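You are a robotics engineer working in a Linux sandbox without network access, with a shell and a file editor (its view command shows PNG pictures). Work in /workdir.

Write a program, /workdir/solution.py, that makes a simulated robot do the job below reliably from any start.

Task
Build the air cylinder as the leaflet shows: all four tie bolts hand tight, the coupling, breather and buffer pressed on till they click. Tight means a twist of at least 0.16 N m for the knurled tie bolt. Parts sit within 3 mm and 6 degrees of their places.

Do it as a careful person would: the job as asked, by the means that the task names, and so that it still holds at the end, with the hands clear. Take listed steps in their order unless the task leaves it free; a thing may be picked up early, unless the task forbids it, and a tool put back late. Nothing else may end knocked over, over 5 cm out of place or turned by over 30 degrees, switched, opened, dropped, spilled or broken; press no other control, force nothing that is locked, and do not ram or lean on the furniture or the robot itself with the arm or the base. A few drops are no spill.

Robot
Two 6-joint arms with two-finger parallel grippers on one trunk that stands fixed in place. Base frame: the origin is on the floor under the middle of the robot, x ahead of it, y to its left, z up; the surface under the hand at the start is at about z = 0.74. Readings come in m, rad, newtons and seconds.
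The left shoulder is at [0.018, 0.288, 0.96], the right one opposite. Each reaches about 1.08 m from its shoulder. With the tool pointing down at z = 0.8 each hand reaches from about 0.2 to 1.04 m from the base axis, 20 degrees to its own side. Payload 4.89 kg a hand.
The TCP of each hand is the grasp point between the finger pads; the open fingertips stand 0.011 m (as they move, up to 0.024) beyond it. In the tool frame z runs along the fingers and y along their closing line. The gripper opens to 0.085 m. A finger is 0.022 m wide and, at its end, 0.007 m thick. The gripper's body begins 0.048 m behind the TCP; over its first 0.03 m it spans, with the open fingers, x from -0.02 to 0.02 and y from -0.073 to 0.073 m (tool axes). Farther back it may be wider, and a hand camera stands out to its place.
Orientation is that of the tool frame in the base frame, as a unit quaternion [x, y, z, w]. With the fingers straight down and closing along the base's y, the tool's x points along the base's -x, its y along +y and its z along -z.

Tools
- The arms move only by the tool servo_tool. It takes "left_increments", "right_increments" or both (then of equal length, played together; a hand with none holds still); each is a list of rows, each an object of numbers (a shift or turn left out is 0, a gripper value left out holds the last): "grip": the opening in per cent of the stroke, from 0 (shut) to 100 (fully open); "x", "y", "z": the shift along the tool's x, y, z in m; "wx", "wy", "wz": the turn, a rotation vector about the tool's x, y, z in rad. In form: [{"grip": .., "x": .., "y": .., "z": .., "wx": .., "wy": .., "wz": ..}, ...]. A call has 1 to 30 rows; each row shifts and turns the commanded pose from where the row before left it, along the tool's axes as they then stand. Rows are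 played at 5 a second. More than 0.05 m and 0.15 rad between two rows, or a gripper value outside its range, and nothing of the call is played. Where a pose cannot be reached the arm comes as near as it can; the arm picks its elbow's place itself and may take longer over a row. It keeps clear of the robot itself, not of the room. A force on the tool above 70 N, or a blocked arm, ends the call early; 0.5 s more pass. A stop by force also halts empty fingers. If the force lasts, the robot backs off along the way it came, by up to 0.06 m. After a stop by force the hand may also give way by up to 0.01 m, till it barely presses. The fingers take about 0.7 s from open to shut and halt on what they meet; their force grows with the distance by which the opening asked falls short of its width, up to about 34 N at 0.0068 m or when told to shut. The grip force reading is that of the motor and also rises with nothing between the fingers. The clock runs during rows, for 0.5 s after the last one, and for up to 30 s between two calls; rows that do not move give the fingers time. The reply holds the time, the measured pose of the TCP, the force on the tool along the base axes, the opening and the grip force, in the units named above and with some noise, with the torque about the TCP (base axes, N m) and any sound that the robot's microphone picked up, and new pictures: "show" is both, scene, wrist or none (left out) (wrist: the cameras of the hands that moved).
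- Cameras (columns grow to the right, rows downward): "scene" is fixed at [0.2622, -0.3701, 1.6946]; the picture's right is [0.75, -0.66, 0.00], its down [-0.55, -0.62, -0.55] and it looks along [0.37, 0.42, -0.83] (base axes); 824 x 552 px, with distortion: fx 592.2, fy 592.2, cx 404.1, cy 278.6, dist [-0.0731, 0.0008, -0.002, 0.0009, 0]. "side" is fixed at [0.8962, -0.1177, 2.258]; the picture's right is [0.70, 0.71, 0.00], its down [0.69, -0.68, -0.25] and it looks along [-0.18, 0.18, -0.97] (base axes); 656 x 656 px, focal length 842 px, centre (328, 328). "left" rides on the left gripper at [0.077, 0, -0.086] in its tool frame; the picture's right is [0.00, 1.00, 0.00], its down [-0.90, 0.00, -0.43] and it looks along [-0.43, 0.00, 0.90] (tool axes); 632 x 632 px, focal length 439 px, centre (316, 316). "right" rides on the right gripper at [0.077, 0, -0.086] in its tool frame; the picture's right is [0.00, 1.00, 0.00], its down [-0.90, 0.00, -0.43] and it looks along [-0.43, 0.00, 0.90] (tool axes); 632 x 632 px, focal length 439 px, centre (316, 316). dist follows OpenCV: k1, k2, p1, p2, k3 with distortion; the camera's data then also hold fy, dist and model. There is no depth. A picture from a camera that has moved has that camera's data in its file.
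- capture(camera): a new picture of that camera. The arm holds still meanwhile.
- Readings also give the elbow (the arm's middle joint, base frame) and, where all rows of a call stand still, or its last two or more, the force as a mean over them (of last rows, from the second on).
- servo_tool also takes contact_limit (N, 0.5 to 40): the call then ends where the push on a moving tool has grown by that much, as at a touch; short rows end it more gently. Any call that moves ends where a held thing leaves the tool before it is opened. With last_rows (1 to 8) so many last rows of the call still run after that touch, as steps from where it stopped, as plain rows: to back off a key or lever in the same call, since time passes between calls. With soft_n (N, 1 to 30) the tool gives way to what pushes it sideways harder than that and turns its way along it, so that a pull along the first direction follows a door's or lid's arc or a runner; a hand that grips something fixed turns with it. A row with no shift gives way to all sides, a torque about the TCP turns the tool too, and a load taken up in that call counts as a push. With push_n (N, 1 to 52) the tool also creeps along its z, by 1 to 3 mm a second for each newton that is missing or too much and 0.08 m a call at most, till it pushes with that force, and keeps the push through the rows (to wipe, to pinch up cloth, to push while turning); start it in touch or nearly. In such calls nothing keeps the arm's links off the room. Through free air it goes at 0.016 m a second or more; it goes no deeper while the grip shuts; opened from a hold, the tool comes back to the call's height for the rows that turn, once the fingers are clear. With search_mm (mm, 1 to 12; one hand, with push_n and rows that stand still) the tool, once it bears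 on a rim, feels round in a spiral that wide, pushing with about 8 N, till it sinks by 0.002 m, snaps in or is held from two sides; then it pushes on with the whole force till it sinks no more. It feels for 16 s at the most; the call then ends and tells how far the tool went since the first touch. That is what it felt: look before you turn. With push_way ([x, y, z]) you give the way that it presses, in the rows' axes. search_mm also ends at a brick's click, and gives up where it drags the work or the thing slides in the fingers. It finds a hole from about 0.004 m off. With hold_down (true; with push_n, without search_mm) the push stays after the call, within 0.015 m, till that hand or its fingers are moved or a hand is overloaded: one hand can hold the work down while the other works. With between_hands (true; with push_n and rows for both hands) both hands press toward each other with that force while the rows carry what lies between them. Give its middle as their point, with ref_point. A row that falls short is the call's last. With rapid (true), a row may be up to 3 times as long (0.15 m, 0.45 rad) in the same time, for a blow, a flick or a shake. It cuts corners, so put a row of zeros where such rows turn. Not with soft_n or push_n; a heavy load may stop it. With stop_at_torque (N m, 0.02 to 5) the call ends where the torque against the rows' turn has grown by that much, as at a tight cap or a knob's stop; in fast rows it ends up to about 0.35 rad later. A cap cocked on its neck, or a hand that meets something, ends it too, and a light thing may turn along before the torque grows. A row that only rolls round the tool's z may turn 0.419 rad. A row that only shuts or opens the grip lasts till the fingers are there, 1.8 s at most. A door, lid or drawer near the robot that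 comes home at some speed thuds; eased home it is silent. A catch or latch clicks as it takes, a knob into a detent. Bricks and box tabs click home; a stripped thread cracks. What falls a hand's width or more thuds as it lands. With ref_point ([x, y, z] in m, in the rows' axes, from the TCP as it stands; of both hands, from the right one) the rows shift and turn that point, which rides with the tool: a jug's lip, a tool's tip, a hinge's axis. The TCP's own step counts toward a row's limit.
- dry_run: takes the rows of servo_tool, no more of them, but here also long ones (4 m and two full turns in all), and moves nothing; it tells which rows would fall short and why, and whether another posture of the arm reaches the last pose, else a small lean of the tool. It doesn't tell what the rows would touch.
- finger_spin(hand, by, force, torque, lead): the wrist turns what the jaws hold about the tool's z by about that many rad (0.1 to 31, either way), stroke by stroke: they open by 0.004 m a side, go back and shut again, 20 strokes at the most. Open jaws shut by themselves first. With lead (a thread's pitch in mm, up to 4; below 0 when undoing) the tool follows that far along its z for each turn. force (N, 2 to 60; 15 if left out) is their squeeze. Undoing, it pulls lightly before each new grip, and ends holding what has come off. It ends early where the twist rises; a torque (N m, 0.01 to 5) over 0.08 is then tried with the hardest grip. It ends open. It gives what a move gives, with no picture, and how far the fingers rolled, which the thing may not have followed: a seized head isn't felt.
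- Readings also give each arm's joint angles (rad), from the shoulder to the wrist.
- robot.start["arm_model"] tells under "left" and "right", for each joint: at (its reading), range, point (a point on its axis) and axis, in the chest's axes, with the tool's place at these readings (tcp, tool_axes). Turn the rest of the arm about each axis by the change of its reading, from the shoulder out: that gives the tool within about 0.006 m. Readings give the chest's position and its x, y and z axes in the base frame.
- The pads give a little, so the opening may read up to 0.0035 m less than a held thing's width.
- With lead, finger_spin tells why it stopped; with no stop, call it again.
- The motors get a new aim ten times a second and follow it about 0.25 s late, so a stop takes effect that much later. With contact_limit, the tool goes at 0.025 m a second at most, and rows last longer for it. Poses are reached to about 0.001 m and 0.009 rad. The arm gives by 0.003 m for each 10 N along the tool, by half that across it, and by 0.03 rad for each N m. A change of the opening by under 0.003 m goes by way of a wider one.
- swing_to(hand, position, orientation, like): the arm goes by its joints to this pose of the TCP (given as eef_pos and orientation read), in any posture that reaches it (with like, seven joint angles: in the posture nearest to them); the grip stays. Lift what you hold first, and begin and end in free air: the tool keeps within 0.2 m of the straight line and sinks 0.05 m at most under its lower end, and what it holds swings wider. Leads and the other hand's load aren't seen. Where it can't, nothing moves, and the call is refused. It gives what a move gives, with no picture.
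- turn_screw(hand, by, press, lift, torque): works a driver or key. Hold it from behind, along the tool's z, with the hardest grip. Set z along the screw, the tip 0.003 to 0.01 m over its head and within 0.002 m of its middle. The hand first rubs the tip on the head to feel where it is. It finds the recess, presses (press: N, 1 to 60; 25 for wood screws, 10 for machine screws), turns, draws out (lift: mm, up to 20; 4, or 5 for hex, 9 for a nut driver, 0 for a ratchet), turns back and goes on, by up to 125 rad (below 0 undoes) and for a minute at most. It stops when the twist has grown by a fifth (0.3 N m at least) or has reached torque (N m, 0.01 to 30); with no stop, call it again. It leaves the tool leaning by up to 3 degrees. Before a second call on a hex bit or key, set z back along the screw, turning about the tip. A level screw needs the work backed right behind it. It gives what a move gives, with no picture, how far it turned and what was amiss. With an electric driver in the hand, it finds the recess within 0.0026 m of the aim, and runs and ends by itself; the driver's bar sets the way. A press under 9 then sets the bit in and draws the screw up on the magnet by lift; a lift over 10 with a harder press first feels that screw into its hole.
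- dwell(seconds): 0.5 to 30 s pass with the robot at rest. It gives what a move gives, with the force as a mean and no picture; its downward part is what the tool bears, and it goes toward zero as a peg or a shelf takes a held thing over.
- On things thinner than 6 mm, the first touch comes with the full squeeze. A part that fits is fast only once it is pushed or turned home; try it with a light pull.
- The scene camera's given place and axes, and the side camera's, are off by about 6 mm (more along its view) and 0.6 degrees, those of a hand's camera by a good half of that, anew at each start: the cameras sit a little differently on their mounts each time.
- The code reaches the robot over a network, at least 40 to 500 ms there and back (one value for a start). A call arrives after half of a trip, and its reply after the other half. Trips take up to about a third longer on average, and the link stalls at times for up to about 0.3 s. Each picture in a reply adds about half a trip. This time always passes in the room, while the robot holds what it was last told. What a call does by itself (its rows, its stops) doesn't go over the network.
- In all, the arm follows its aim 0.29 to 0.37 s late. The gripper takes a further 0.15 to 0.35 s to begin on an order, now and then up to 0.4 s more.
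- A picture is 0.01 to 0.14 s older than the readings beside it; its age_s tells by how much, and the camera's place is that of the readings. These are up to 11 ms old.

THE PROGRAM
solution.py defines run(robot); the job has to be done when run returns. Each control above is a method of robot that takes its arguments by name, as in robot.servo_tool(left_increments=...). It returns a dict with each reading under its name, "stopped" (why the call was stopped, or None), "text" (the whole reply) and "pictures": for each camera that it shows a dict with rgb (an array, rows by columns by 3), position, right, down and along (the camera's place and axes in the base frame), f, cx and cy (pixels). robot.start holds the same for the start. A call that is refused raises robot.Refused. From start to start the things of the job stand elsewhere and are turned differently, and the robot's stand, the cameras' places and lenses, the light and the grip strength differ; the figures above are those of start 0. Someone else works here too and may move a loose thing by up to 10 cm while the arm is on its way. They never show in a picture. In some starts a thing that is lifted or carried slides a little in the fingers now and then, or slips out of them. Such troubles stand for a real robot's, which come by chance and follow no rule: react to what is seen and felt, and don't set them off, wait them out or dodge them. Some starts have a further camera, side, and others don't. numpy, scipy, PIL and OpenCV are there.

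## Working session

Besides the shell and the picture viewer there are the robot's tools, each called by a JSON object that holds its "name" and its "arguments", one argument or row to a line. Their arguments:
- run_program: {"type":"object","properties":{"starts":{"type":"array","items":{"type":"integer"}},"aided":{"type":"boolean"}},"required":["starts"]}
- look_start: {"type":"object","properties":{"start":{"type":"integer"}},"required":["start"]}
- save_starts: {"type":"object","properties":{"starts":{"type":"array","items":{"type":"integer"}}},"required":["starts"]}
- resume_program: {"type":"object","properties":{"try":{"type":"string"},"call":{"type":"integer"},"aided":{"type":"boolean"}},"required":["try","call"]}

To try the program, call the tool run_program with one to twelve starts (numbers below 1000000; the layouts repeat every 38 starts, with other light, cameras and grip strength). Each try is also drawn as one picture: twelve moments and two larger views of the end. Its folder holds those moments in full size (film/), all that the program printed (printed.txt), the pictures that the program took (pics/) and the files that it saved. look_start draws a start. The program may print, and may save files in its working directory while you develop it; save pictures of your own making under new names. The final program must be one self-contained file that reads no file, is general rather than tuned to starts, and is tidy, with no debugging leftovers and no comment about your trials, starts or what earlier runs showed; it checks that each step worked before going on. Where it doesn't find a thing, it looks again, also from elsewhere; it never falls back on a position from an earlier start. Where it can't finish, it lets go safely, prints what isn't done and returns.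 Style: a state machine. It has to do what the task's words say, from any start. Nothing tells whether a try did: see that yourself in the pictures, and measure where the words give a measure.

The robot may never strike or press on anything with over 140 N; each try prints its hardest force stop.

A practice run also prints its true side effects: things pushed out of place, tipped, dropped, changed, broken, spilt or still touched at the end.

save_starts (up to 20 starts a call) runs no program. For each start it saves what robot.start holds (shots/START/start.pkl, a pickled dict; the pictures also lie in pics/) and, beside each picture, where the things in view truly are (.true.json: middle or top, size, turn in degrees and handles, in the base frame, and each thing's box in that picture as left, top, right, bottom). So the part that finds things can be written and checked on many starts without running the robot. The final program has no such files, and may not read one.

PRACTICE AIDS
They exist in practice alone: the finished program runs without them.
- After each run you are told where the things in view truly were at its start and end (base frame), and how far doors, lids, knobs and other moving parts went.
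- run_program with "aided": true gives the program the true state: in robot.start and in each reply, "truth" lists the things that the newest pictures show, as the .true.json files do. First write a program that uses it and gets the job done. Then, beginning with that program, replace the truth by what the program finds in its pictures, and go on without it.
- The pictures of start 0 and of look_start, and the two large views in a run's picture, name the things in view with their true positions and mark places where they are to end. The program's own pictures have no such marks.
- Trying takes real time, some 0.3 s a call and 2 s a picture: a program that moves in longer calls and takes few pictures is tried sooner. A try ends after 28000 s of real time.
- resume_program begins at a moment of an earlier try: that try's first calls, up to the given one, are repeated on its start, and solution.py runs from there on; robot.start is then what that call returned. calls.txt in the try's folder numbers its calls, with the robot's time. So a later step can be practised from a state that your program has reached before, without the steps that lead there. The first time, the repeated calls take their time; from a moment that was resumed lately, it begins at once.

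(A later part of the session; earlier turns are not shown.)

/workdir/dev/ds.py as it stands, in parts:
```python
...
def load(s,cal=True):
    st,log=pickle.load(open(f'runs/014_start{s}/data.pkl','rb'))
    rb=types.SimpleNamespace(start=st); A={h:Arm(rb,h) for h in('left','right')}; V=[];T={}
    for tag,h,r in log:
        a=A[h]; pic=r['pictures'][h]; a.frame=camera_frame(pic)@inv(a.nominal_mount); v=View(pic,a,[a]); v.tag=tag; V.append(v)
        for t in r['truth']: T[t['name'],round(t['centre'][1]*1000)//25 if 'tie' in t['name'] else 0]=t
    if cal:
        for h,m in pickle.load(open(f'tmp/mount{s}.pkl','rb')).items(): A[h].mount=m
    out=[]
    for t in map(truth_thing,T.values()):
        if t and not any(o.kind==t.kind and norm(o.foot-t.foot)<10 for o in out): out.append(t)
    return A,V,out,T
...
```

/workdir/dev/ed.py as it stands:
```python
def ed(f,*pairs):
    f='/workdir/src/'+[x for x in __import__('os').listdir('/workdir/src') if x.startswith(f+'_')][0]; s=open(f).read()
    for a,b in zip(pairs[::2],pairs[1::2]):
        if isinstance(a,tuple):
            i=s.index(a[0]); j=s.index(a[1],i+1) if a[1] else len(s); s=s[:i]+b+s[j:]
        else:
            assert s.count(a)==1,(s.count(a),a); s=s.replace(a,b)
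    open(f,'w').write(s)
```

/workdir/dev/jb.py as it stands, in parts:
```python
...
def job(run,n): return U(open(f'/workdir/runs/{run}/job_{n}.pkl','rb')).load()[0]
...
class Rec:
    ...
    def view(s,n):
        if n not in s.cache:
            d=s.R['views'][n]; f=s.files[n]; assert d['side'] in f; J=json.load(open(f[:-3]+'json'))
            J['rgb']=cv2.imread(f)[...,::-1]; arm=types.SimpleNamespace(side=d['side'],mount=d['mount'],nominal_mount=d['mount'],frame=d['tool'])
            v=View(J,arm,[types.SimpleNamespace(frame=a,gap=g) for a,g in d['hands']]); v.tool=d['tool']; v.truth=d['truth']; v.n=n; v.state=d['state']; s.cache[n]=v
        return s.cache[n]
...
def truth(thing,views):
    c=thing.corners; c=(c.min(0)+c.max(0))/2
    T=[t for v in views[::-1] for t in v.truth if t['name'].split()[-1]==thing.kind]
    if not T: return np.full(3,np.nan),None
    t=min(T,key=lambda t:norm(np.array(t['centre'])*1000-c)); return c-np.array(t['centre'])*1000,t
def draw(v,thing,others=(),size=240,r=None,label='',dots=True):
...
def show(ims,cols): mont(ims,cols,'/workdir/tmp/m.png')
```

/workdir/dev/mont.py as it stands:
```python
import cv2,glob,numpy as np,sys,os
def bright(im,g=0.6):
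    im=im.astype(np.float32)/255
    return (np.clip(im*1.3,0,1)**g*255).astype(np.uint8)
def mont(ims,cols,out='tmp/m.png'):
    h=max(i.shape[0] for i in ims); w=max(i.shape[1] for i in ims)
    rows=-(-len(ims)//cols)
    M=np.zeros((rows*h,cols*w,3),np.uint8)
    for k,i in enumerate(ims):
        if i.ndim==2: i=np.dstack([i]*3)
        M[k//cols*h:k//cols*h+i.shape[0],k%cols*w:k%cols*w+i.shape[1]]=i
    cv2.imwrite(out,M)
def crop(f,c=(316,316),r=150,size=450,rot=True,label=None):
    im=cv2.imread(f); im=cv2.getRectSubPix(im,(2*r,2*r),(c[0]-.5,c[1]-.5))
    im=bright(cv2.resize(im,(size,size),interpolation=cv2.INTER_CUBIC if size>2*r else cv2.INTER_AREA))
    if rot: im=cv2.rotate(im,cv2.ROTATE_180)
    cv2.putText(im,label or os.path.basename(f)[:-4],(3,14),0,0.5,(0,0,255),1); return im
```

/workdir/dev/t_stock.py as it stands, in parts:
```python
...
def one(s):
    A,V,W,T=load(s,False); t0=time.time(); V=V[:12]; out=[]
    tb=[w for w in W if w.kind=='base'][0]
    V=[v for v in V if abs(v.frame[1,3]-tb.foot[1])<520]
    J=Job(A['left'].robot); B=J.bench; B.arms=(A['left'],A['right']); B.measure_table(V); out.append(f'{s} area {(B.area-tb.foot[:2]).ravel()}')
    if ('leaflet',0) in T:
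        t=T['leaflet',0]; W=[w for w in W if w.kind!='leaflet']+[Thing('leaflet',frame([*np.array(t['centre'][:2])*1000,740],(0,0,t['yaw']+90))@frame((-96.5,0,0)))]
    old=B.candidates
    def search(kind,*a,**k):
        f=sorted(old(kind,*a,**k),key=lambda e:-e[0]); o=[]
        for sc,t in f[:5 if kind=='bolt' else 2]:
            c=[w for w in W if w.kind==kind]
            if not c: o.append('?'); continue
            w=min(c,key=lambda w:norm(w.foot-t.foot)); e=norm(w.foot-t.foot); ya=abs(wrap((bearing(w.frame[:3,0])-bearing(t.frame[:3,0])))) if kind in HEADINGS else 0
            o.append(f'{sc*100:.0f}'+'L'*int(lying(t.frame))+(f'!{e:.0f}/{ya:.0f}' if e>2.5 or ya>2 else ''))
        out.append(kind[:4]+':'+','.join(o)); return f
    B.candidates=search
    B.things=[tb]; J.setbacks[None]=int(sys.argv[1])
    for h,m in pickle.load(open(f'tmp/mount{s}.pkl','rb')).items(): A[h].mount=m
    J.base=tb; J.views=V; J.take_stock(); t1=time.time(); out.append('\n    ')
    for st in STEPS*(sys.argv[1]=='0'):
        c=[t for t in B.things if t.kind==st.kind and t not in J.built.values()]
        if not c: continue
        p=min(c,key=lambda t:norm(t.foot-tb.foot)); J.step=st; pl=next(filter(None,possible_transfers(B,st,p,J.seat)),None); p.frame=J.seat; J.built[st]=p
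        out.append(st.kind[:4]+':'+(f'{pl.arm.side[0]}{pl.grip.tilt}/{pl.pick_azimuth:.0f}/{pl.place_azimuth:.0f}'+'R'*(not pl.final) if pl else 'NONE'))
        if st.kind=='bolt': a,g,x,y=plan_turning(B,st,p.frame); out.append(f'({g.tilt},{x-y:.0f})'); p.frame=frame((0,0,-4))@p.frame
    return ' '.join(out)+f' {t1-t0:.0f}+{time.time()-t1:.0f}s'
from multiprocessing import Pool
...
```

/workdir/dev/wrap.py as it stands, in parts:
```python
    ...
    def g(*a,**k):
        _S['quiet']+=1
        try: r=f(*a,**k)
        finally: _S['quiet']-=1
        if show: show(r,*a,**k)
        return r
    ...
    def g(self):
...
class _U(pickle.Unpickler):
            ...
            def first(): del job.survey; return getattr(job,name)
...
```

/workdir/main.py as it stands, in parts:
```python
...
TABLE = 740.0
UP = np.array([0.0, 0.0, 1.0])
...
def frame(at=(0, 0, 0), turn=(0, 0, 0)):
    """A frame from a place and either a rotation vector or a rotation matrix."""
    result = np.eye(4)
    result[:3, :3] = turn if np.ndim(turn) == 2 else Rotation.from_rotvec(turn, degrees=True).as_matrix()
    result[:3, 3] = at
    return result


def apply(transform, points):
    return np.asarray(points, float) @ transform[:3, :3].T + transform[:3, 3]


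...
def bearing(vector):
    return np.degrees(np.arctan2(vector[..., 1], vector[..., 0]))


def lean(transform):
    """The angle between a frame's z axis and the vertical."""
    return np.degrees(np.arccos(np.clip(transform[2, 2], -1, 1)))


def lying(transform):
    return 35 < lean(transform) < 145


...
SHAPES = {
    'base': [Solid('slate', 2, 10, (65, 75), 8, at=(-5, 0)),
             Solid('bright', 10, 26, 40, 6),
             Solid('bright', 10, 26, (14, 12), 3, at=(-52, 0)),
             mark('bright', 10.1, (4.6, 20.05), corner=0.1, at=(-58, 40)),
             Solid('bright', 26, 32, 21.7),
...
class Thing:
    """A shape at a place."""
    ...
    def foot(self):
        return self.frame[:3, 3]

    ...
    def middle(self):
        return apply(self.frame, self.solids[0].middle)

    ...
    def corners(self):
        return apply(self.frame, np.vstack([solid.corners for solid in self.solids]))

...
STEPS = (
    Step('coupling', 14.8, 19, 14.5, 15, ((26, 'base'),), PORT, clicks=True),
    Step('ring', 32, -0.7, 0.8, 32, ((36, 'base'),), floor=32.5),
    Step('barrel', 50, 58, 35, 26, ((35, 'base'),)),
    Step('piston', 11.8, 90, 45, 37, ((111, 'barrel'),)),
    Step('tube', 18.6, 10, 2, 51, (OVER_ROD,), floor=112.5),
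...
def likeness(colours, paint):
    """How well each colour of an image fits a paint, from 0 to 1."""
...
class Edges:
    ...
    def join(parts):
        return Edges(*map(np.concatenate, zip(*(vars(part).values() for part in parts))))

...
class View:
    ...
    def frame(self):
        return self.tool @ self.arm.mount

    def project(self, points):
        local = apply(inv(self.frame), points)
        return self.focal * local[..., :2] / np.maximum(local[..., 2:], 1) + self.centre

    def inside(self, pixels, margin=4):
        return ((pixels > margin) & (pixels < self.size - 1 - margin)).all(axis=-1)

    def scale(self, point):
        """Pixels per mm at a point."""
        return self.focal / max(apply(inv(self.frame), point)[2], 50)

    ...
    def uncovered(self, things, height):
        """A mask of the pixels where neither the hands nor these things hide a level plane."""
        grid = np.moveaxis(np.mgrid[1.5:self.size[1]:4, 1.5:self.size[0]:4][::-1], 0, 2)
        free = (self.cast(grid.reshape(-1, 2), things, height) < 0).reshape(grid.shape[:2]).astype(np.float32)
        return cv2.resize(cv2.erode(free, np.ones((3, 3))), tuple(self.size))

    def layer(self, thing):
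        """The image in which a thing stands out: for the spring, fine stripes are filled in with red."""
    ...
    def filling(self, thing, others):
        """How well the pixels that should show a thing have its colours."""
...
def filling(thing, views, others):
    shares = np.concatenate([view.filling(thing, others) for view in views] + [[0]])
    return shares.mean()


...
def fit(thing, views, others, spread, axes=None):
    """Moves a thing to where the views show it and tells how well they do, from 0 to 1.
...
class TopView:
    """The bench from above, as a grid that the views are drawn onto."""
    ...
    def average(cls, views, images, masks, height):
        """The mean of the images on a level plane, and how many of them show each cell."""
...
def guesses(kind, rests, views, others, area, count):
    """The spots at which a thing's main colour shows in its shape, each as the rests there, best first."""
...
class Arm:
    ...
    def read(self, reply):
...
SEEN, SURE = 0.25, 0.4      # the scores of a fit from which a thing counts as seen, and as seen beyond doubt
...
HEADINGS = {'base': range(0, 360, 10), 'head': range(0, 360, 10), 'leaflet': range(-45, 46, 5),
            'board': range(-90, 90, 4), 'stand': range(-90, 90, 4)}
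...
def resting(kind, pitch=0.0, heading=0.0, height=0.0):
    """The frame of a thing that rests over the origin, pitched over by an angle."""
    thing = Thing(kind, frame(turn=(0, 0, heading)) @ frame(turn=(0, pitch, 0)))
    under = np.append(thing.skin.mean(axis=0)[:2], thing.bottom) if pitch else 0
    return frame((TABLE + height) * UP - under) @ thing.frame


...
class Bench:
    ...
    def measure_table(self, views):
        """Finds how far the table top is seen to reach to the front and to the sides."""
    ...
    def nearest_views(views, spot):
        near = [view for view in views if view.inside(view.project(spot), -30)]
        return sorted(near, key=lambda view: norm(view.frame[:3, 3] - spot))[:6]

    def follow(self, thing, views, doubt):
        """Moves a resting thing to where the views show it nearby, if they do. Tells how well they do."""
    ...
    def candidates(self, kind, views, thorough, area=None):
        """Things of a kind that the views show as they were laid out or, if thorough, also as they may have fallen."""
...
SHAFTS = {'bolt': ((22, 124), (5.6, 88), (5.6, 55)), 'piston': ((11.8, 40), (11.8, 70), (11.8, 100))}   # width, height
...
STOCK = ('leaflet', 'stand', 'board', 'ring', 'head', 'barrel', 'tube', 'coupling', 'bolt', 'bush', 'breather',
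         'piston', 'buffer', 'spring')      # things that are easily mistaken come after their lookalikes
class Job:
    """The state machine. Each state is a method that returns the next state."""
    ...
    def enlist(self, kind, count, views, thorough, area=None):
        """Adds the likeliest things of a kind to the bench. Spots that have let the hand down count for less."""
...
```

```bash
cd /workdir; for s in 2 7; do echo == $s; W=150 ./lg 020_start$s | grep -v "cand \(leaf\|stand\|board\)" | sed -n '/^INSPECT/,$p' | head -70; done
```

```text
== 2
INSPECT coupling #44 t=111
APPROACH coupling #46 t=131
 plan right 5 10 20 
GRASP coupling #48 t=138
 fit3 coupling 0.49 at [955.6 -205.1 740 ] d [-0.4 -0.2 0 ] lean 0.0 ERR [-0.4 -0.1 0 ] tilt 0
 #51 r cl5 [954.7 -204.9 784.2 10.1 5 -0.2] F [-0.4 0.2 0.3] T0.01 gap 30.8
 fit4 coupling 0.43 at [955.2 -205.1 740 ] d [-0.5 0 0 ] lean 0.0 ERR [-0.8 -0.1 0 ] tilt 0
 #55 r {} [954.7 -204.9 784.3 10.1 5 -0.2] F [0.2 -0 0.2] T-0.01 gap 15.0
CARRY coupling #56 t=150
DROP coupling [883.6 -159.8 784.1]
 #59 r {} [886.8 -158.4 858.8 13.8 0.3 -0.3] F [-0.2 -0.2 0.3] T-0.01 gap 0.3
!! TROUBLE Slip('the coupling slipped out of the fingers')
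AFTER_SLIP coupling #59 t=156
RECOVER coupling #59 t=156
SURVEY coupling #63 t=166
TAKE_STOCK coupling #88 t=222
 cand coupling 0.57 [892 -178 759.] L93 ERR [-2.1 1.6 0.6] tilt 93;
INSPECT coupling #88 t=222
 cand coupling 0.55 [892 -178 759.] L93 ERR [-2.2 2 0.4] tilt 93;
APPROACH coupling #94 t=254
 plan right 15 63 20 RELAY [879 99 749.6] 93
GRASP coupling #96 t=263
 fit26 coupling 0.51 at [892.5 -177.7 758.8] d [0.3 0.3 -0.2] lean 92.6 ERR [-2 2.2 0.2] tilt 93
 #99 r cl5 [877.1 -171.5 775.3 63.9 14.8 0.1] F [0.6 -0.3 0 ] T-0.00 gap 54.5
 fit27 coupling 0.45 at [891.8 -178.1 758.8] d [-0.7 -0.3 -0 ] lean 93.0 ERR [-2.3 2.2 0.1] tilt 93
 #104 r {} [877.2 -172.3 775.3 63.1 15 -0.3] F [-0.3 -0.1 0.3] T-0.02 gap 36.4
SET_DOWN coupling #105 t=278
 fit28 coupling 0.17 at [886.7 101.8 794.3] d [8 3.1 -4.8] lean 89.6 ERR [6.6 4.3 -4.6] tilt 93
 fit29 coupling 0.12 at [879.4 98.3 799.2] d [0.7 -0.5 0.1] lean 89.7 ERR [-0.6 0.7 0.3] tilt 93
 #112 r cl3 [855.6 110.9 770.9 20.9 15.1 -3.3] F [0.1 -0.3 0 ] T-0.00 gap 36.4
INSPECT coupling #115 t=298
 fit35 coupling 0.18 at [878.8 95.5 749.5] d [-0.1 -3.5 -0.1] lean 92.8 ERR [10.6 3.1 0.8] tilt 93
 cand coupling 0.51 [860 93 749.] L92 ERR [-0.1 0.9 0.5] tilt 93;
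APPROACH coupling #122 t=322
 plan left 40 82 -90 RELAY [857.8 118.5 740 ] 0
GRASP coupling #124 t=331
 fit38 coupling 0.53 at [860.4 93.9 749.8] d [0.7 1.1 0.4] lean 92.9 ERR [0.7 2 1.1] tilt 93
 #127 l cl5 [865.9 133.9 764.6 82.2 -52.6 -0.2] F [-0.4 0.4 -0.3] T-0.00 gap 25.1
 fit39 coupling 0.40 at [860.3 93.5 750 ] d [-0.1 -0.5 0.2] lean 93.4 ERR [0.7 1.5 1.2] tilt 93
 #131 l {} [865.9 134 763.9 81.9 -53.2 0.1] F [-0 -0 -0.1] T0.02 gap 14.7
SET_DOWN coupling #132 t=344
 fit40 coupling 0.24 at [857.3 116.4 787.5] d [-0.1 -2.6 -1.7] lean 5.1 ERR [0.2 -3.9 -0.4] tilt 1
 fit41 coupling 0.21 at [857.2 119.5 789.3] d [-0.1 0.5 0 ] lean 1.6 ERR [0.2 0.1 1.3] tilt 1
 #140 l cl3 [858.7 135.2 780.6 -89.5 41.3 -0.5] F [0 -0.4 0.6] T-0.00 gap 14.7 r14 CONTACT
INSPECT coupling #143 t=371
 cand coupling 0.57 [859 118 740.] L0 ERR [-0.3 -0.3 0 ] tilt 0;
APPROACH coupling #150 t=392
 plan left 0 -20 -20 
GRASP coupling #152 t=400
 fit51 coupling 0.54 at [858.4 117.8 740 ] d [-0.2 0.1 0 ] lean 0.0 ERR [-0.6 -0.2 0 ] tilt 0
 #155 l cl5 [858.4 117.8 782.9 -20 0 -0.1] F [0.2 0 0 ] T0.02 gap 31.1
 fit52 coupling 0.51 at [858.3 117.7 740 ] d [-0.1 -0.1 0 ] lean 0.0 ERR [-0.7 -0.3 0 ] tilt 0
 #159 l {} [858.7 117.7 784.2 -20 0 -0.1] F [0.2 0.1 1.8] T-0.01 gap 14.9
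CARRY coupling #160 t=413
INSERT coupling #161 t=418
 fit54 coupling 0.39 at [803.4 -100.8 771.4] d [2 -0.9 -12.8] lean 2.0 ERR [0.9 -0.6 -1.6] tilt 0
 fit55 coupling 0.08 at [800.9 -100 783.6] d [-0.4 -0.2 -0.6] lean 0.1 ERR [-1.1 -0.1 10.7] tilt 0
 #168 l cl5 [799.9 -99.4 821.1 -20 -1.9 -0.3] F [0.3 0.1 0.9] T-0.02 gap 14.0 r4 CONTACT
 fit57 coupling 0.47 at [799.6 -99.8 774.3] d [-1.9 0.6 3.7] lean 0.5 ERR [-0.3 -0.9 1.3] tilt 3
 fit58 coupling 0.38 at [801.5 -100.3 770.6] d [-0.1 0.1 0 ] lean 0.7 ERR [1.6 -1.5 -2.3] tilt 3
 #176 l cl5 [802.8 -100.9 815.4 -20 -1.5 -0 ] F [0.4 -1.1 -1.6] T0.02 gap 14.0 r4 CONTACT
PUSH_HOME coupling #176 t=441
 #177 l {'push_n': 8} [802.5 -100.8 814.6 -20 -1.4 -0 ] F [-0.9 0.6 7.2] T-0.00 gap 14.0
 #178 l {'push_n': 13} [802.7 -100.9 810.4 -20 -1.4 -0 ] F [-1.7 0.8 10.1] T-0.02 gap 14.0 heard: snap
RELEASE coupling #178 t=446
VERIFY coupling #180 t=449
 fit60 coupling 0.55 at [801.5 -100.3 756.2] d [0.6 -0.3 1.2] lean 0.5 ERR [0.4 -0.3 1.2] tilt 2
INSPECT ring #183 t=453
APPROACH ring #186 t=463
 plan right 0 0 20 
== 7
INSPECT coupling #50 t=139
APPROACH coupling #52 t=160
 plan right 0 20 20 
GRASP coupling #54 t=167
 fit5 coupling 0.50 at [691.7 -172.6 740 ] d [-0.1 0.1 0 ] lean 0.0 ERR [-0.3 0.4 0 ] tilt 0
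 #57 r cl5 [692 -172.2 783.4 19.8 0 0.2] F [-0.6 -0.2 -0.1] T0.02 gap 30.7
 fit6 coupling 0.49 at [691.8 -172.7 740 ] d [0.1 -0.1 0 ] lean 0.0 ERR [-0.2 0.3 0 ] tilt 0
 #62 r {} [691.9 -172.5 783.9 20 0.1 -0.4] F [-0.2 0 0.7] T-0.00 gap 14.7
CARRY coupling #63 t=183
DROP coupling [710.5 -117.5 756 ]
 #66 r {} [710.6 -117.9 830.7 20 -0 -0.2] F [-0.1 0 -0.1] T-0.05 gap 0.0
!! TROUBLE Slip('the coupling slipped out of the fingers')
AFTER_SLIP coupling #66 t=189
RECOVER coupling #66 t=189
SURVEY coupling #70 t=199
TAKE_STOCK coupling #101 t=277
 cand coupling 0.54 [701 -139 749.] L92 ERR [-0.3 0.4 0.6] tilt 93;
INSPECT coupling #101 t=277
 cand coupling 0.50 [701 -138 750.] L93 ERR [-0.1 0.6 0.8] tilt 93;
APPROACH coupling #107 t=306
 plan right 45 91 20 RELAY [653 44.4 740 ] 0
GRASP coupling #109 t=315
 fit28 coupling 0.51 at [701.6 -137.9 750.2] d [0.5 0.6 0.5] lean 94.1 ERR [0.4 1.1 1.2] tilt 93
 #112 r cl5 [701.4 -96.7 765 90.5 -49.1 -0.3] F [0.2 0.6 0.1] T0.01 gap 24.9
 fit29 coupling 0.42 at [701.5 -137.9 750 ] d [-0.1 0 -0.3] lean 93.9 ERR [0.3 1.2 1 ] tilt 93
 #119 r {} [700.7 -97.8 765.4 90.6 -49 0.4] F [-0.1 -0.2 -0.1] T0.01 gap 14.9
SET_DOWN coupling #120 t=333
 fit30 coupling 0.20 at [655.3 43.8 789.3] d [1.1 -0.1 -0.8] lean 4.8 ERR [1.4 0.3 0.4] tilt 0
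 fit31 coupling 0.20 at [654.2 43.4 790.1] d [0 -0.5 -0 ] lean 0.7 ERR [-0.7 -0.5 1.1] tilt 0
 #125 r cl3 [634.8 38.4 779.7 19.4 45.4 0.8] F [0.4 -0.3 0.5] T0.01 gap 14.9 r14 CONTACT
INSPECT coupling #128 t=354
 cand coupling 0.54 [653 45 740.] L0 ERR [-0.3 -0.4 0 ] tilt 0;
APPROACH coupling #135 t=378
 plan left 0 -30 -20 
GRASP coupling #137 t=387
 fit38 coupling 0.56 at [652.7 44.3 740 ] d [-0 -0.2 0 ] lean 0.0 ERR [-0.3 -0.7 0 ] tilt 0
 #140 l cl5 [652.9 45.5 783.1 -29.9 -0.1 -0.1] F [0.5 -1 -0.3] T-0.01 gap 31.4
 fit39 coupling 0.52 at [652.7 44.2 740 ] d [0 -0.1 0 ] lean 0.0 ERR [-0.3 -0.8 0 ] tilt 0
 #147 l {} [652.7 44.8 784.1 -30.3 0.4 0.1] F [-0.2 -0.3 1.9] T0.01 gap 14.7
CARRY coupling #148 t=404
INSERT coupling #149 t=408
 fit41 coupling 0.36 at [751.3 -0.4 782.9] d [1 -0.5 -2.1] lean 2.0 ERR [0.8 -1.3 -0.1] tilt 0
 fit42 coupling 0.40 at [749.6 0.1 783.9] d [-0.8 -0.1 -1.1] lean 0.4 ERR [-0.5 -0.9 0.9] tilt 0
 #158 l cl5 [751.5 -0.3 806.4 -19.8 0.2 0.2] F [0.6 0.7 -1.3] T-0.00 gap 14.7 r4 CONTACT
PUSH_HOME coupling #158 t=426
 #159 l {'push_n': 8} [751.7 0.1 805 -19.8 0.2 -0.4] F [-1.7 0.9 6.5] T-0.02 gap 14.7
 #160 l {'push_n': 13} [751.5 -0.3 801 -19.8 0.2 -0.4] F [-3.1 1.4 10.4] T-0.01 gap 14.7 heard: snap
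RELEASE coupling #160 t=431
VERIFY coupling #162 t=435
 fit44 coupling 0.56 at [751.6 -0.4 755.4] d [0.6 -0.2 0.4] lean 0.8 ERR [0.4 -0.3 0.5] tilt 1
INSPECT ring #165 t=440
APPROACH ring #168 t=450
 plan right 0 10 20 
GRASP ring #170 t=456
 fit53 ring 0.71 at [716.3 -356 764 ] d [0.1 0.2 0 ] lean 0.0 ERR [0.3 0 0.5] tilt 0
 #173 r cl5 [716.5 -357.9 786.5 10.1 0 0.1] F [0.2 -0.1 1 ] T0.01 gap 48.4
 fit54 ring 0.65 at [716.4 -356 764 ] d [0.1 -0.1 0 ] lean 0.0 ERR [0.4 -0 0.5] tilt 0
 #180 r {} [716.5 -356.1 786.8 9.6 -0.1 -0.2] F [0.1 0 -0.2] T0.03 gap 31.9
CARRY ring #181 t=474
INSERT ring #182 t=480
 fit56 ring 0.65 at [806.9 0.8 793 ] d [0.3 -0.1 0.3] lean 1.9 ERR [-0.1 -0.1 -0.5] tilt 3
 fit57 ring 0.65 at [806.9 0.8 792.9] d [0.3 -0.1 0.2] lean 1.6 ERR [-0 -0.1 -0.6] tilt 3
 #188 r cl5 [805.2 -0.7 796.5 20.1 0.8 1.1] F [0.5 0.7 -0.4] T-0.00 gap 31.9
RELEASE ring #188 t=494
VERIFY ring #190 t=497
 fit59 ring 0.78 at [805.3 -0.4 772 ] d [0.4 -0.3 -0 ] lean 0.9 ERR [0.3 -0.4 -0.5] tilt 0
INSPECT barrel #193 t=502
APPROACH barrel #196 t=510
 plan right 20 20 20 
GRASP barrel #198 t=516
```

```bash
cd /workdir; W=130 ./lg 020_start2 | sed -n '/^DROP ring/,/^INSPECT barrel/p' | grep -v "^ #"; cd dev; cat > t_find.py <<'EOF'
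from jb import *
import time
# t_find.py run job_call kind first last : thorough search in the views first..last
run,n,kind,a,b=sys.argv[1],int(sys.argv[2]),sys.argv[3],int(sys.argv[4]),int(sys.argv[5])
r=Rec(run); J=job(run,n); B=J.bench; V=[r.view(k) for k in r.R['views'] if a<=k<=b]
B.things=[t for t in B.things if t is not J.part]
T=[t for v in V for t in v.truth if t['name'].split()[-1]==kind]; T=max(T,key=lambda t:t['tilt']); c=np.array(T['centre'])*1000; print(len(V),'truth',c,T['tilt'],T['yaw'],T['foot_top_z'])
t0=time.time(); C=sorted(B.candidates(kind,V,True),key=lambda e:-e[0]); print(f'{time.time()-t0:.0f}s')
for s,t in C[:5]: print(f'{s:.2f}',t.foot,f'{lean(t.frame):.0f} {bearing(t.frame[:3,2]):.0f}',truth(t,V)[0])
N=B.nearest_views(V,c)[:5]
ims=[draw(v,Thing('buffer',frame(c)),size=220,r=float(os.environ.get('R',80))*v.scale(c),dots=False,label=str(v.n)) for v in N]
if C: ims+=[draw(v,C[0][1],B.things,size=220) for v in N]
show(ims,len(N))
EOF
ls ../runs/020_start7/*.pkl | tail -5; ../lg 020_start7 2>/dev/null | tail -3; cd ..; ./lg 020_start7 | tail -22 | cut -c1-100
```

```text
DROP ring [828 -214.2 794 ]
!! TROUBLE Slip('the ring slipped out of the fingers')
AFTER_SLIP ring #199 t=489
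RECOVER ring #199 t=489
SURVEY ring #203 t=498
TAKE_STOCK ring #228 t=554
 cand leaflet 0.59 [1058 -188 740.] L0 ERR [-2.2 0.7 -1.9] tilt 0;
 cand ring 0.74 [825 -229 740.] L0 ERR [0 0.5 0.5] tilt 0;
INSPECT ring #228 t=554
 cand ring 0.69 [825 -229 740.] L0 ERR [0.2 0.7 0.5] tilt 0;
APPROACH ring #234 t=579
 plan right 0 10 20 
GRASP ring #236 t=587
 fit89 ring 0.72 at [825 -229.3 740 ] d [-0.1 0 0 ] lean 0.0 ERR [0 0.7 0.5] tilt 0
 fit90 ring 0.67 at [825.3 -229 740 ] d [0.2 0.2 0 ] lean 0.0 ERR [0.3 1 0.5] tilt 0
CARRY ring #245 t=600
INSERT ring #246 t=604
 fit92 ring 0.71 at [854.8 -99.6 793.9] d [-0.1 0.2 0.4] lean 2.0 ERR [-0.1 0.5 -0.6] tilt 0
 fit93 ring 0.71 at [854.9 -99.6 793.9] d [-0 0.2 0.4] lean 1.7 ERR [-0 0.5 -0.6] tilt 0
RELEASE ring #254 t=618
VERIFY ring #256 t=621
 fit95 ring 0.77 at [854.7 -100.3 771.9] d [-0.1 -0.5 -0.1] lean 1.0 ERR [-0.2 0.7 -0.7] tilt 0
INSPECT barrel #259 t=625
../runs/020_start7/job_273.pkl
../runs/020_start7/job_306.pkl
../runs/020_start7/job_50.pkl
../runs/020_start7/job_66.pkl
../runs/020_start7/rec.pkl
SystemError: watchdog

Traceback (most recent call last):
 File "solution.py", line 1838, in run
 job.run()
 ~~~~~~~^^
 File "solution.py", line 1327, in run
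 state = state()
 File "solution.py", line 1812, in g
 try: r=f(self)
 ~^^^^^^
 File "solution.py", line 1671, in recover
 arm.grip(arm.gap + 8)
 ~~~~~~~~^^^^^^^^^^^^^
 File "solution.py", line 831, in grip
 self.servo([{'grip': float(np.clip(100 * gap / STROKE, 0, 100))}, {}, {}])
 ~~~~~~~~~~^^^^^^^^^^^^^^^^^^^^^^^^^^^^^^^^^^^^^^^^^^^^^^^^^^^^^^^^^^^^^^^^
 File "solution.py", line 1761, in servo
 if _time.time()-_S['t0']>LIMIT: raise SystemError('watchdog')
 ^^^^^^^^^^^^^^^^^^^^^^^^^^^^^
SystemError: watchdog
```

```bash
cd /workdir; ./lg 020_start7 | sed -n '/^DROP piston/,$p' | grep -E "^[A-Z!]" | head -14| cut -c1-80; cd dev; python t_find.py 020_start7 273 piston 240 273
```

```text
DROP piston [735.2 81 827.9]
!! TROUBLE Slip('the piston slipped out of the fingers')
AFTER_SLIP piston #239 t=599
RECOVER piston #239 t=599
SURVEY piston #242 t=606
TAKE_STOCK piston #273 t=683
!! TROUBLE Trouble('the piston is not in sight')
RECOVER piston #273 t=683
SURVEY piston #275 t=710
TAKE_STOCK piston #306 t=788
!! TROUBLE Trouble('the piston is not in sight')
RECOVER piston #306 t=788
!! TROUBLE Traceback (most recent call last):
SystemError: watchdog
12 truth [695. 164. 754.] 99 -143.0 [0.716, 0.793]
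25s
```

View /workdir/tmp/m.png

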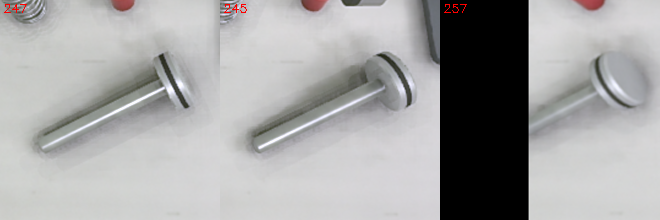

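```bash
cd /workdir/dev && cat > e_tmp.py <<'EOF'
from ed import ed
ed('c',"    solid = SHAPES[kind][0]\n","    solid = SHAPES[kind][-1 if kind == 'piston' and lying(rests[0]) else 0]\n",
"    if fit(rival, views, others, wide, axes) > 1.15 * fit(thing, views, others, narrow, axes):","    if fit(rival, views, others, wide, axes) > max(SEEN, fit(thing, views, others, narrow, axes)) + 0.07:",
"FAINTNESS = {","SEEN, SURE = 0.25, 0.4                          # the scores of a fit from which a thing is seen, and beyond doubt\nFAINTNESS = {")
ed('e',("SEEN, SURE =","TALLEST"),"",
"6 if kind == 'bolt' else 15","6 if kind in SHAFTS else 15",
("SHAFTS = {","\n\n@dataclass(eq"),"",
"TOP_HEAVY = {","SHAFTS = {'bolt': ((22, 124), (5.6, 88), (5.6, 55)),        # widths and heights at which long parts can be pinched\n          'piston': ((11.8, 40), (11.8, 70), (11.8, 100))}\nTOP_HEAVY = {")
ed('b',"# Each shape stands on z = 0. Its first solid is the one that is searched for.","# Each shape stands on z = 0 and begins with its most striking solid.")
EOF
python e_tmp.py; cat ../src/*.py > ../main.py; python t_find.py 020_start7 273 piston 240 273;  python t_find.py 020_start7 273 piston 274 306
```

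```text
12 truth [695. 164. 754.] 99 -143.0 [0.716, 0.793]
31s
12 truth [695. 164. 754.] 99 -143.0 [0.716, 0.793]
30s
0.26 [1010.1   14.2  763.8] 100 -78 [ 319.  -203.5    7.4]
```

View /workdir/tmp/m.png

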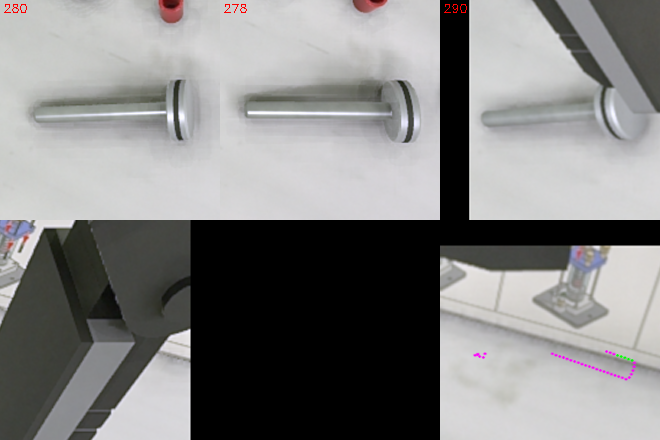

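```bash
cd /workdir/dev && cat > t_p.py <<'EOF'
from jb import *
import main
run='020_start7'; r=Rec(run); J=job(run,273); B=J.bench; V=[r.view(k) for k in r.R['views'] if 240<=k<=273]
c=np.array([695,164,754.]); N=B.nearest_views(V,c)
best=max((B.follow(t,V,6),i,t) for i,h in enumerate(range(100,150,8)) for t in [Thing('piston',frame((*(c-apply(resting('piston',99,h),(0,0,58)))[:2],0))@resting('piston',99,h))]); t=best[2]
print(best[0],t.foot,bearing(t.frame[:3,2]),filling(t,N,B.things),apply(t.frame,t.solids[-1].middle))
for v in N[:2]:
    p=v.project([apply(t.frame,(0,0,60))+np.cross(UP,t.frame[:3,2])*k for k in range(-14,15,2)]).round().astype(int); print((v.image[p[:,1],p[:,0]].max(1)*100).round())
rests=[resting('piston',99,h) for h in range(0,360,6)]
for paint in('steel','polished','slate'):
    SHAPES['piston'][-1].paint=paint
    print(paint,[(apply(g[0],t.solids[-1].middle)[:2].round().tolist(),round(bearing(g[0][:3,2]))) for g in guesses('piston',rests,V,B.things,B.area,6)], B.follow(Thing('piston',t.frame),V,1))
show([draw(v,t,B.things) for v in N],4)
EOF
python t_p.py
```

```text
0.503806564576072 [719.1 111.8 763.3] 114.78640190343684 0.8276911929790114 [692.2 170.1 753.5]
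[ 55.  51.  43.  33.  60.  62.  62. 105.  84.  59.  66.  71.  67.  71.  77.]
[ 49.  45.  38.  37.  45.  56.  59.  65. 141.  68.  66.  72.  76.  83.  86.]
steel [([758.0, -318.0], 90), ([756.0, -380.0], 84), ([866.0, -320.0], 84), ([1022.0, -48.0], 96), ([1028.0, -108.0], 96), ([762.0, -242.0], 90)] 0.5185946605722859
polished [([754.0, -388.0], 84), ([760.0, -278.0], 90), ([752.0, 436.0], 24), ([814.0, 410.0], 114), ([1024.0, -60.0], 96), ([764.0, -222.0], 84)] 0.4383591602274668
slate [([858.0, -20.0], 90), ([758.0, -270.0], 90), ([856.0, 36.0], 90), ([754.0, -326.0], 90), ([784.0, -50.0], 0), ([782.0, 56.0], 168)] 0.36162197263593415
```

View /workdir/tmp/m.png

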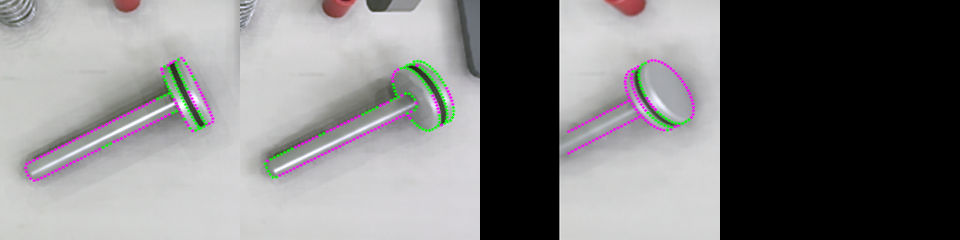

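```bash
cd /workdir/dev && cat > e_tmp.py <<'EOF'
from ed import ed
ed('c',"[-1 if kind == 'piston' and lying(rests[0]) else 0]\n","[1 if kind == 'piston' and lying(rests[0]) else 0]\n")
EOF
python e_tmp.py; cat ../src/*.py > ../main.py; python t_find.py 020_start7 273 piston 240 273 &  python t_find.py 020_start7 273 piston 274 306; wait
```

```text
12 truth [695. 164. 754.] 99 -143.0 [0.716, 0.793]
34s
12 truth [695. 164. 754.] 99 -143.0 [0.716, 0.793]
37s
```

```bash
cd /workdir/dev && cat > t_p.py <<'EOF'
from jb import *
import main
run='020_start7'; r=Rec(run); J=job(run,273); B=J.bench; V=[r.view(k) for k in r.R['views'] if 240<=k<=273]
rests=[resting('piston',99,h) for h in range(0,360,6)]; S=SHAPES['piston']
print([(apply(g[0],S[1].middle)[:2].round().tolist(),round(bearing(g[0][:3,2]))) for g in guesses('piston',rests,V,B.things,B.area,12)])
h=763; ims=[]
for f in (lambda v:likeness(v.image,'black'), lambda v:cv2.dilate(likeness(v.image,'black'),np.ones((5,5))), lambda v:likeness(v.image,'steel')):
    top=TopView.average(V,[f(v) for v in V],[v.uncovered(B.things,h) for v in V],h)[0]
    ims.append(cv2.cvtColor((top[150:750,:330]*255).clip(0,255).astype(np.uint8),8))
cv2.imwrite('../tmp/m.png',np.hstack(ims))
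EOF
python t_p.py
```

```text
[([818.0, 48.0], 84), ([790.0, 48.0], 96), ([944.0, -622.0], 90), ([1218.0, -622.0], 90), ([916.0, -622.0], 90), ([626.0, -622.0], 78), ([888.0, -622.0], 90), ([1190.0, -622.0], 96), ([704.0, -622.0], 90), ([826.0, -622.0], 90), ([1146.0, -622.0], 84), ([1220.0, 618.0], 84)]
```

View /workdir/tmp/m.png

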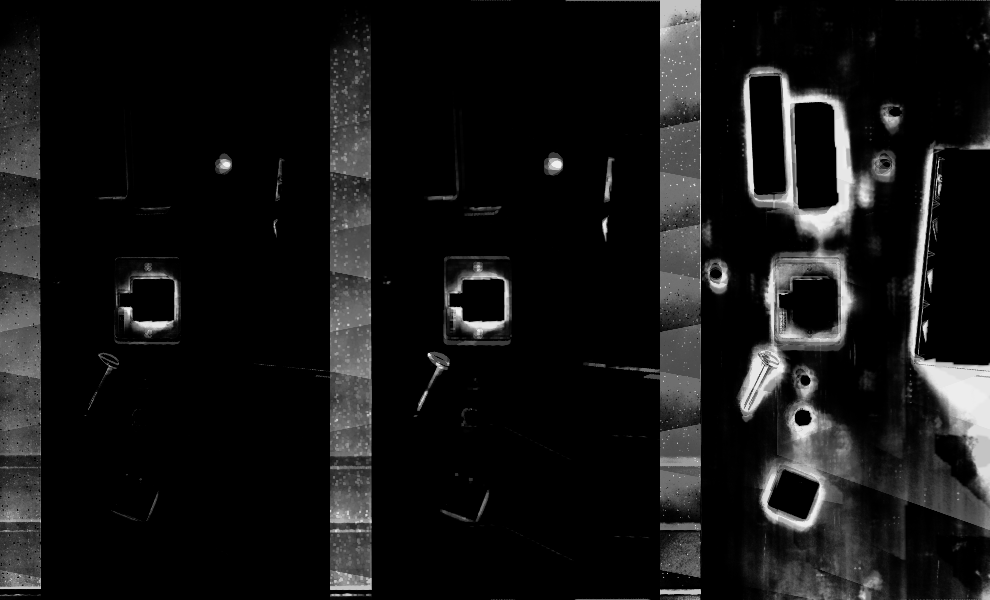

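```bash
cd /workdir/dev && cat > e_tmp.py <<'EOF'
from ed import ed
ed('c',"    solid = SHAPES[kind][1 if kind == 'piston' and lying(rests[0]) else 0]\n",
"    by_rod = kind == 'piston' and lying(rests[0])\n    solid = SHAPES[kind][-1 if by_rod else 0]\n",
"    low, high = (np.clip((corner",'''    if by_rod:      # the shadows round other things look just like it
        rims = [((other.corners[:, :2] - TopView.ORIGIN) / TopView.CELL).astype(np.int32) for other in others]
        cv2.polylines(top, [cv2.convexHull(rim) for rim in rims], True, 0, 16)
    low, high = (np.clip((corner''')
ed('e',"            scores = [self.follow(thing, views, 3 + 0.12 * np.ptp(thing.solids[0].corners[:, 2])) for thing in things[:4]]\n",
"            scores = [self.follow(thing, views, doubt) for thing in things[:4]]\n",
"        found = []\n        for frames in","        doubt = 7 if pitch and kind == 'piston' else 3 + 0.12 * np.ptp(SHAPES[kind][0].corners[:, 2])\n        found = []\n        for frames in")
EOF
python e_tmp.py; cat ../src/*.py > ../main.py; python t_find.py 020_start7 273 piston 240 273 &  python t_find.py 020_start7 273 piston 274 306; wait
```

```text
12 truth [695. 164. 754.] 99 -143.0 [0.716, 0.793]
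44s
0.50 [719.2 111.4 763.1] 99 115 [ 7.4 -4.2  8.1]
12 truth [695. 164. 754.] 99 -143.0 [0.716, 0.793]
46s
0.45 [1235.    72.7  763.9] 99 77 [545.4 -37.9   8.4]
```

```bash
cd /workdir/dev && cat > t_p.py <<'EOF'
from jb import *
import main
run='020_start7'; r=Rec(run); J=job(run,273); B=J.bench; V=[r.view(k) for k in r.R['views'] if 274<=k<=306]
h=753; ims=[]
def shiny(v,k=7):
    g=v.image.max(2); sat=cv2.dilate(1-v.image.min(2)/g,np.ones((k,k)))
    return (cv2.morphologyEx(g,cv2.MORPH_GRADIENT,np.ones((k,k)))/0.15-1).clip(0,1)*(sat<0.3)
def ridge(v,k=7):
    g=v.image.min(2)
    return (cv2.dilate(cv2.morphologyEx(g,cv2.MORPH_TOPHAT,np.ones((15,15))),np.ones((5,5)))/0.1-0.7).clip(0,1)
for f in (lambda v:likeness(v.image,'steel'),shiny,ridge):
    top=TopView.average(V,[f(v).astype(np.float32) for v in V],[v.uncovered(B.things,h) for v in V],h)[0]
    ims.append(cv2.cvtColor((top[150:750,:330]*255).clip(0,255).astype(np.uint8),8))
cv2.imwrite('../tmp/m.png',np.hstack(ims))
EOF
python t_p.py
```

```text
(no output)
```

View /workdir/tmp/m.png

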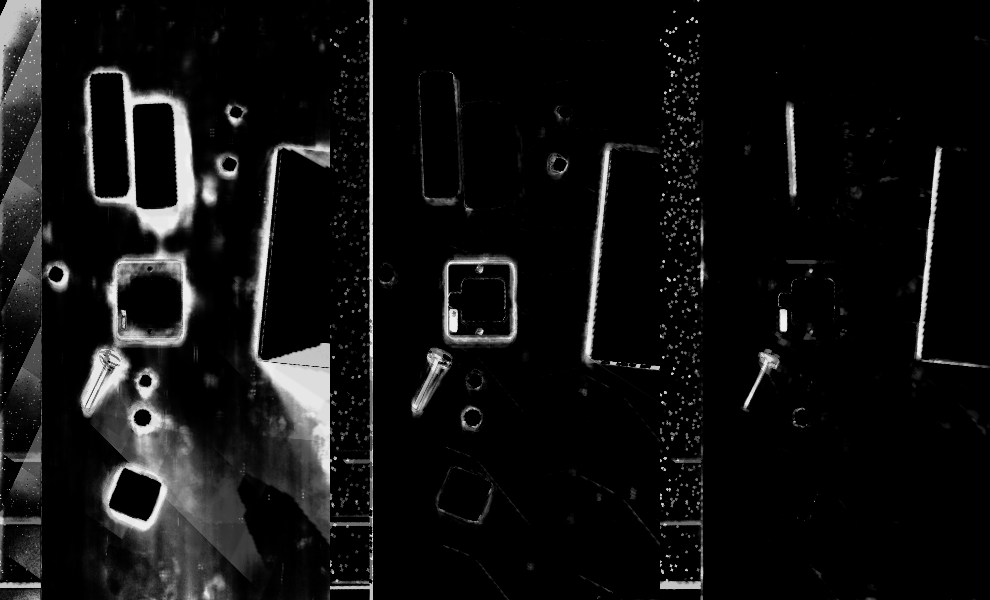

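```bash
cd /workdir/dev && cat > e_tmp.py <<'EOF'
from ed import ed
ed('c',("def guesses(","    low, high = (np.clip((corner"),
'''def colour_map(kind, views, others, height):
    """A top view of where a thing's main colour shows at a height."""
    layers = [view.layer(Thing(kind, frame(apply(view.frame, (0, 0, view.frame[2, 3] - height))))) for view in views]
    return TopView.average(views, [likeness(layer, SHAPES[kind][0].paint) for layer in layers], others, height)[0]


def contrast_map(views, others, height):
    """A top view of sharp contrast away from known outlines: it tells bare steel from the shadows on the table."""
    steps = [cv2.morphologyEx(view.image.max(axis=2), cv2.MORPH_GRADIENT, np.ones((7, 7))) for view in views]
    top = TopView.average(views, [(step / 0.15 - 1).clip(0, 1) for step in steps], others, height)[0]
    rims = [((other.corners[:, :2] - TopView.ORIGIN) / TopView.CELL).astype(np.int32) for other in others]
    return cv2.polylines(top, [cv2.convexHull(rim) for rim in rims], True, 0, 12)


def guesses(kind, rests, views, others, area, count):
    """The spots at which a thing's most striking solid shows in its shape, each as the rests there, best first."""
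    by_rod = kind == 'piston' and lying(rests[0])
    solid = SHAPES[kind][-1 if by_rod else 0]
    height = apply(rests[0], solid.middle)[2]
    top = contrast_map(views, others, height) if by_rod else colour_map(kind, views, others, height)
''',
'''    def average(cls, views, images, masks, height):
        """The mean of the images on a level plane, and how many of them show each cell."""''',
'''    def average(cls, views, images, things, height):
        """The mean of the images on a level plane where no thing hides it, and how many of them show each cell."""''',
'''        for view, image, mask in zip(views, images, masks):
''','''        for view, image in zip(views, images):
            mask = view.uncovered(things, height)
''')
ed('e',"TopView.average(views, maps, [view.uncovered([], TABLE) for view in views], TABLE)","TopView.average(views, maps, [], TABLE)",
"    def search(self",'''    def exposed(self, thing, views):
        """Tells whether at least half of a thing would show in one of the views."""
        return any(view.inside(view.project(thing.middle))
                   and len(view.filling(thing, self.things)) > len(view.filling(thing, [])) / 2 for view in views)

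    def search(self''',
'''        return [(score, thing) for score, thing in found
                if all(''','''        return [(score, thing) for score, thing in found if self.exposed(thing, views)
                and all(''')
EOF
python e_tmp.py; cat ../src/*.py > ../main.py; python t_find.py 020_start7 273 piston 240 273 &  python t_find.py 020_start7 273 piston 274 306; wait; cd ..; python - <<'EOF'
s=open('dev/t_stock.py').read()
s=s[:s.index("    for st in STEPS*")]+s[s.index("    return ' '.join(out)"):]
s=s.replace("; out.append('\\n    ')","").replace("out.append(f'{s} area {(B.area-tb.foot[:2]).ravel()}')","out.append(f'{s}')")
open('dev/t_stock.py','w').write(s)
EOF
timeout 400 python dev/t_stock.py 0
```

```text
12 truth [695. 164. 754.] 99 -143.0 [0.716, 0.793]
46s
0.50 [719.2 111.4 763.2] 99 115 [ 7.4 -4.2  8.1]
12 truth [695. 164. 754.] 99 -143.0 [0.716, 0.793]
46s
0.52 [719.4 111.3 763.3] 98 115 [ 7.6 -4.3  8.3]
0 leaf:63 stan:71,31!113/12 boar:70,25!122/0 ring:74 head:71 barr:63 tube:55 coup:47 bolt:65,60,59,55 bush:73 brea:38 pist: buff:69,28!510/0 spri:43 14+0s
1 leaf:63 stan:68 boar:69 ring:71 head:78 barr:68,62 tube:72 coup:54 bolt:58,58,56,55 bush:74 brea:41 pist:53 buff:75 spri:89 13+0s
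2 leaf:58 stan:70 boar:64 ring:66 head:74 barr:76 tube:70 coup:49 bolt:65,63,60,51 bush:66 brea:47 pist:48 buff:72 spri:75 15+0s
3 leaf:60 stan:73,29!138/15 boar:74,27!121/0 ring:73 head:78 barr:67 tube:76 coup:53 bolt:67,65,64,60 bush:77 brea:48 pist:48 buff:74 spri:74 15+0s
7 leaf:63 stan:45!22/0,35!87/1 boar:69 ring:72 head:80 barr:82 tube:70 coup:50 bolt:59,59,59,55 bush:77 brea:49 pist:54 buff:64 spri:83 12+0s
9 leaf:64!3/0 stan:77,37!97/1 boar:73 ring:73 head:74 barr:77 tube:58 coup:45 bolt:68,67,65,63 bush:76 brea:44 pist:50 buff:77,30!523/0 spri:57 15+0s
10 leaf:59 stan:65,26!119/13 boar:70,26!123/0 ring:66 head:71 barr:61,61 tube:60 coup:46 bolt:66,60,60,58 bush:69 brea:47 pist:54 buff:64 spri:66 15+0s
13 leaf:51 stan:55,29!126/3 boar:67 ring:60 head:80 barr:71,68 tube:70 coup:56 bolt:53,49,46,45 bush:57 brea:47 pist:58 buff:85 spri:81 13+0s
16 leaf:? stan:64,30!151/9 boar:67 ring:73 head:74 barr:68 tube:61 coup:49 bolt:55,54,51,50 bush:65 brea:41 pist:51 buff:66 spri:70 14+0s
19 leaf:60!3/0 stan:72,27!105/4 boar:65 ring:68 head:67 barr:58 tube:62 coup:48 bolt:66,61,61,58 bush:71 brea:49 pist:48 buff:59 spri:70 15+0s
24 leaf:51 stan:60 boar:64 ring:62 head:81 barr:70 tube:77 coup:46 bolt:54,51,50,50 bush:59 brea:39 pist:53 buff:65 spri:81 16+0s
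27 leaf:60 stan:70,27!111/5 boar:67 ring:69 head:70 barr:62 tube:63 coup:49 bolt:61,61,58,57 bush:71 brea:40 pist:55 buff:62 spri:41 15+0s
```

```bash
cd /workdir && cat > dev/t_p.py <<'EOF'
from ds import *
def setup(s):
    A,V,W,T=load(s,False); V=V[:12]; tb=[w for w in W if w.kind=='base'][0]
    V=[v for v in V if abs(v.frame[1,3]-tb.foot[1])<520]
    J=Job(A['left'].robot); B=J.bench; B.arms=(A['left'],A['right']); B.measure_table(V); B.things=[tb]
    for h,m in pickle.load(open(f'tmp/mount{s}.pkl','rb')).items(): A[h].mount=m
    J.base=tb; J.views=V; return J,B,V,W
ims=[]
for s,kind in((0,'piston'),(7,'stand')):
    J,B,V,W=setup(s)
    for k in STOCK[:STOCK.index(kind)]: J.enlist(k,4 if k=='bolt' else 1,V,False)
    w=[w for w in W if w.kind==kind][0]; print(w.foot,bearing(w.frame[:3,0]))
    print([(g[0][:2,3].round().tolist(),[round(bearing(f[:3,0])) for f in g[:4]]) for g in guesses(kind,[resting(kind,0,h) for h in HEADINGS.get(kind,[0])],V,B.things,B.area,12)])
    print(B.follow(w,V,2),B.exposed(w,V)); h=w.middle[2]
    ims+=[cv2.cvtColor((t[150:750,:300]*255).clip(0,255).astype(np.uint8),8) for t in [colour_map(kind,V,B.things,h)]+[contrast_map(V,B.things,h)]*(s==0)]
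cv2.imwrite('tmp/m.png',np.hstack(ims))
EOF
python dev/t_p.py
```

```text
[641. 288. 740.] 86.0
[([832.0, -108.0], [0]), ([1240.0, -122.0], [0]), ([672.0, 384.0], [0]), ([644.0, 306.0], [0]), ([806.0, -110.0], [0]), ([1082.0, 292.0], [0]), ([750.0, 116.0], [0]), ([1240.0, 258.0], [0]), ([642.0, 280.0], [0]), ([870.0, -240.0], [0]), ([1236.0, 642.0], [0]), ([864.0, -300.0], [0])]
0.39071500868243975 True
[ 808. -289.  740.] -2.0
[([714.0, -308.0], [-2, -6, 2, -10]), ([818.0, -266.0], [2, 10, 6, -10]), ([708.0, -420.0], [-6, -2, 2, -10]), ([718.0, -196.0], [-2, 2, -6, 6]), ([812.0, -378.0], [10, 14, 2, 18])]
0.6964898771856155 True
```

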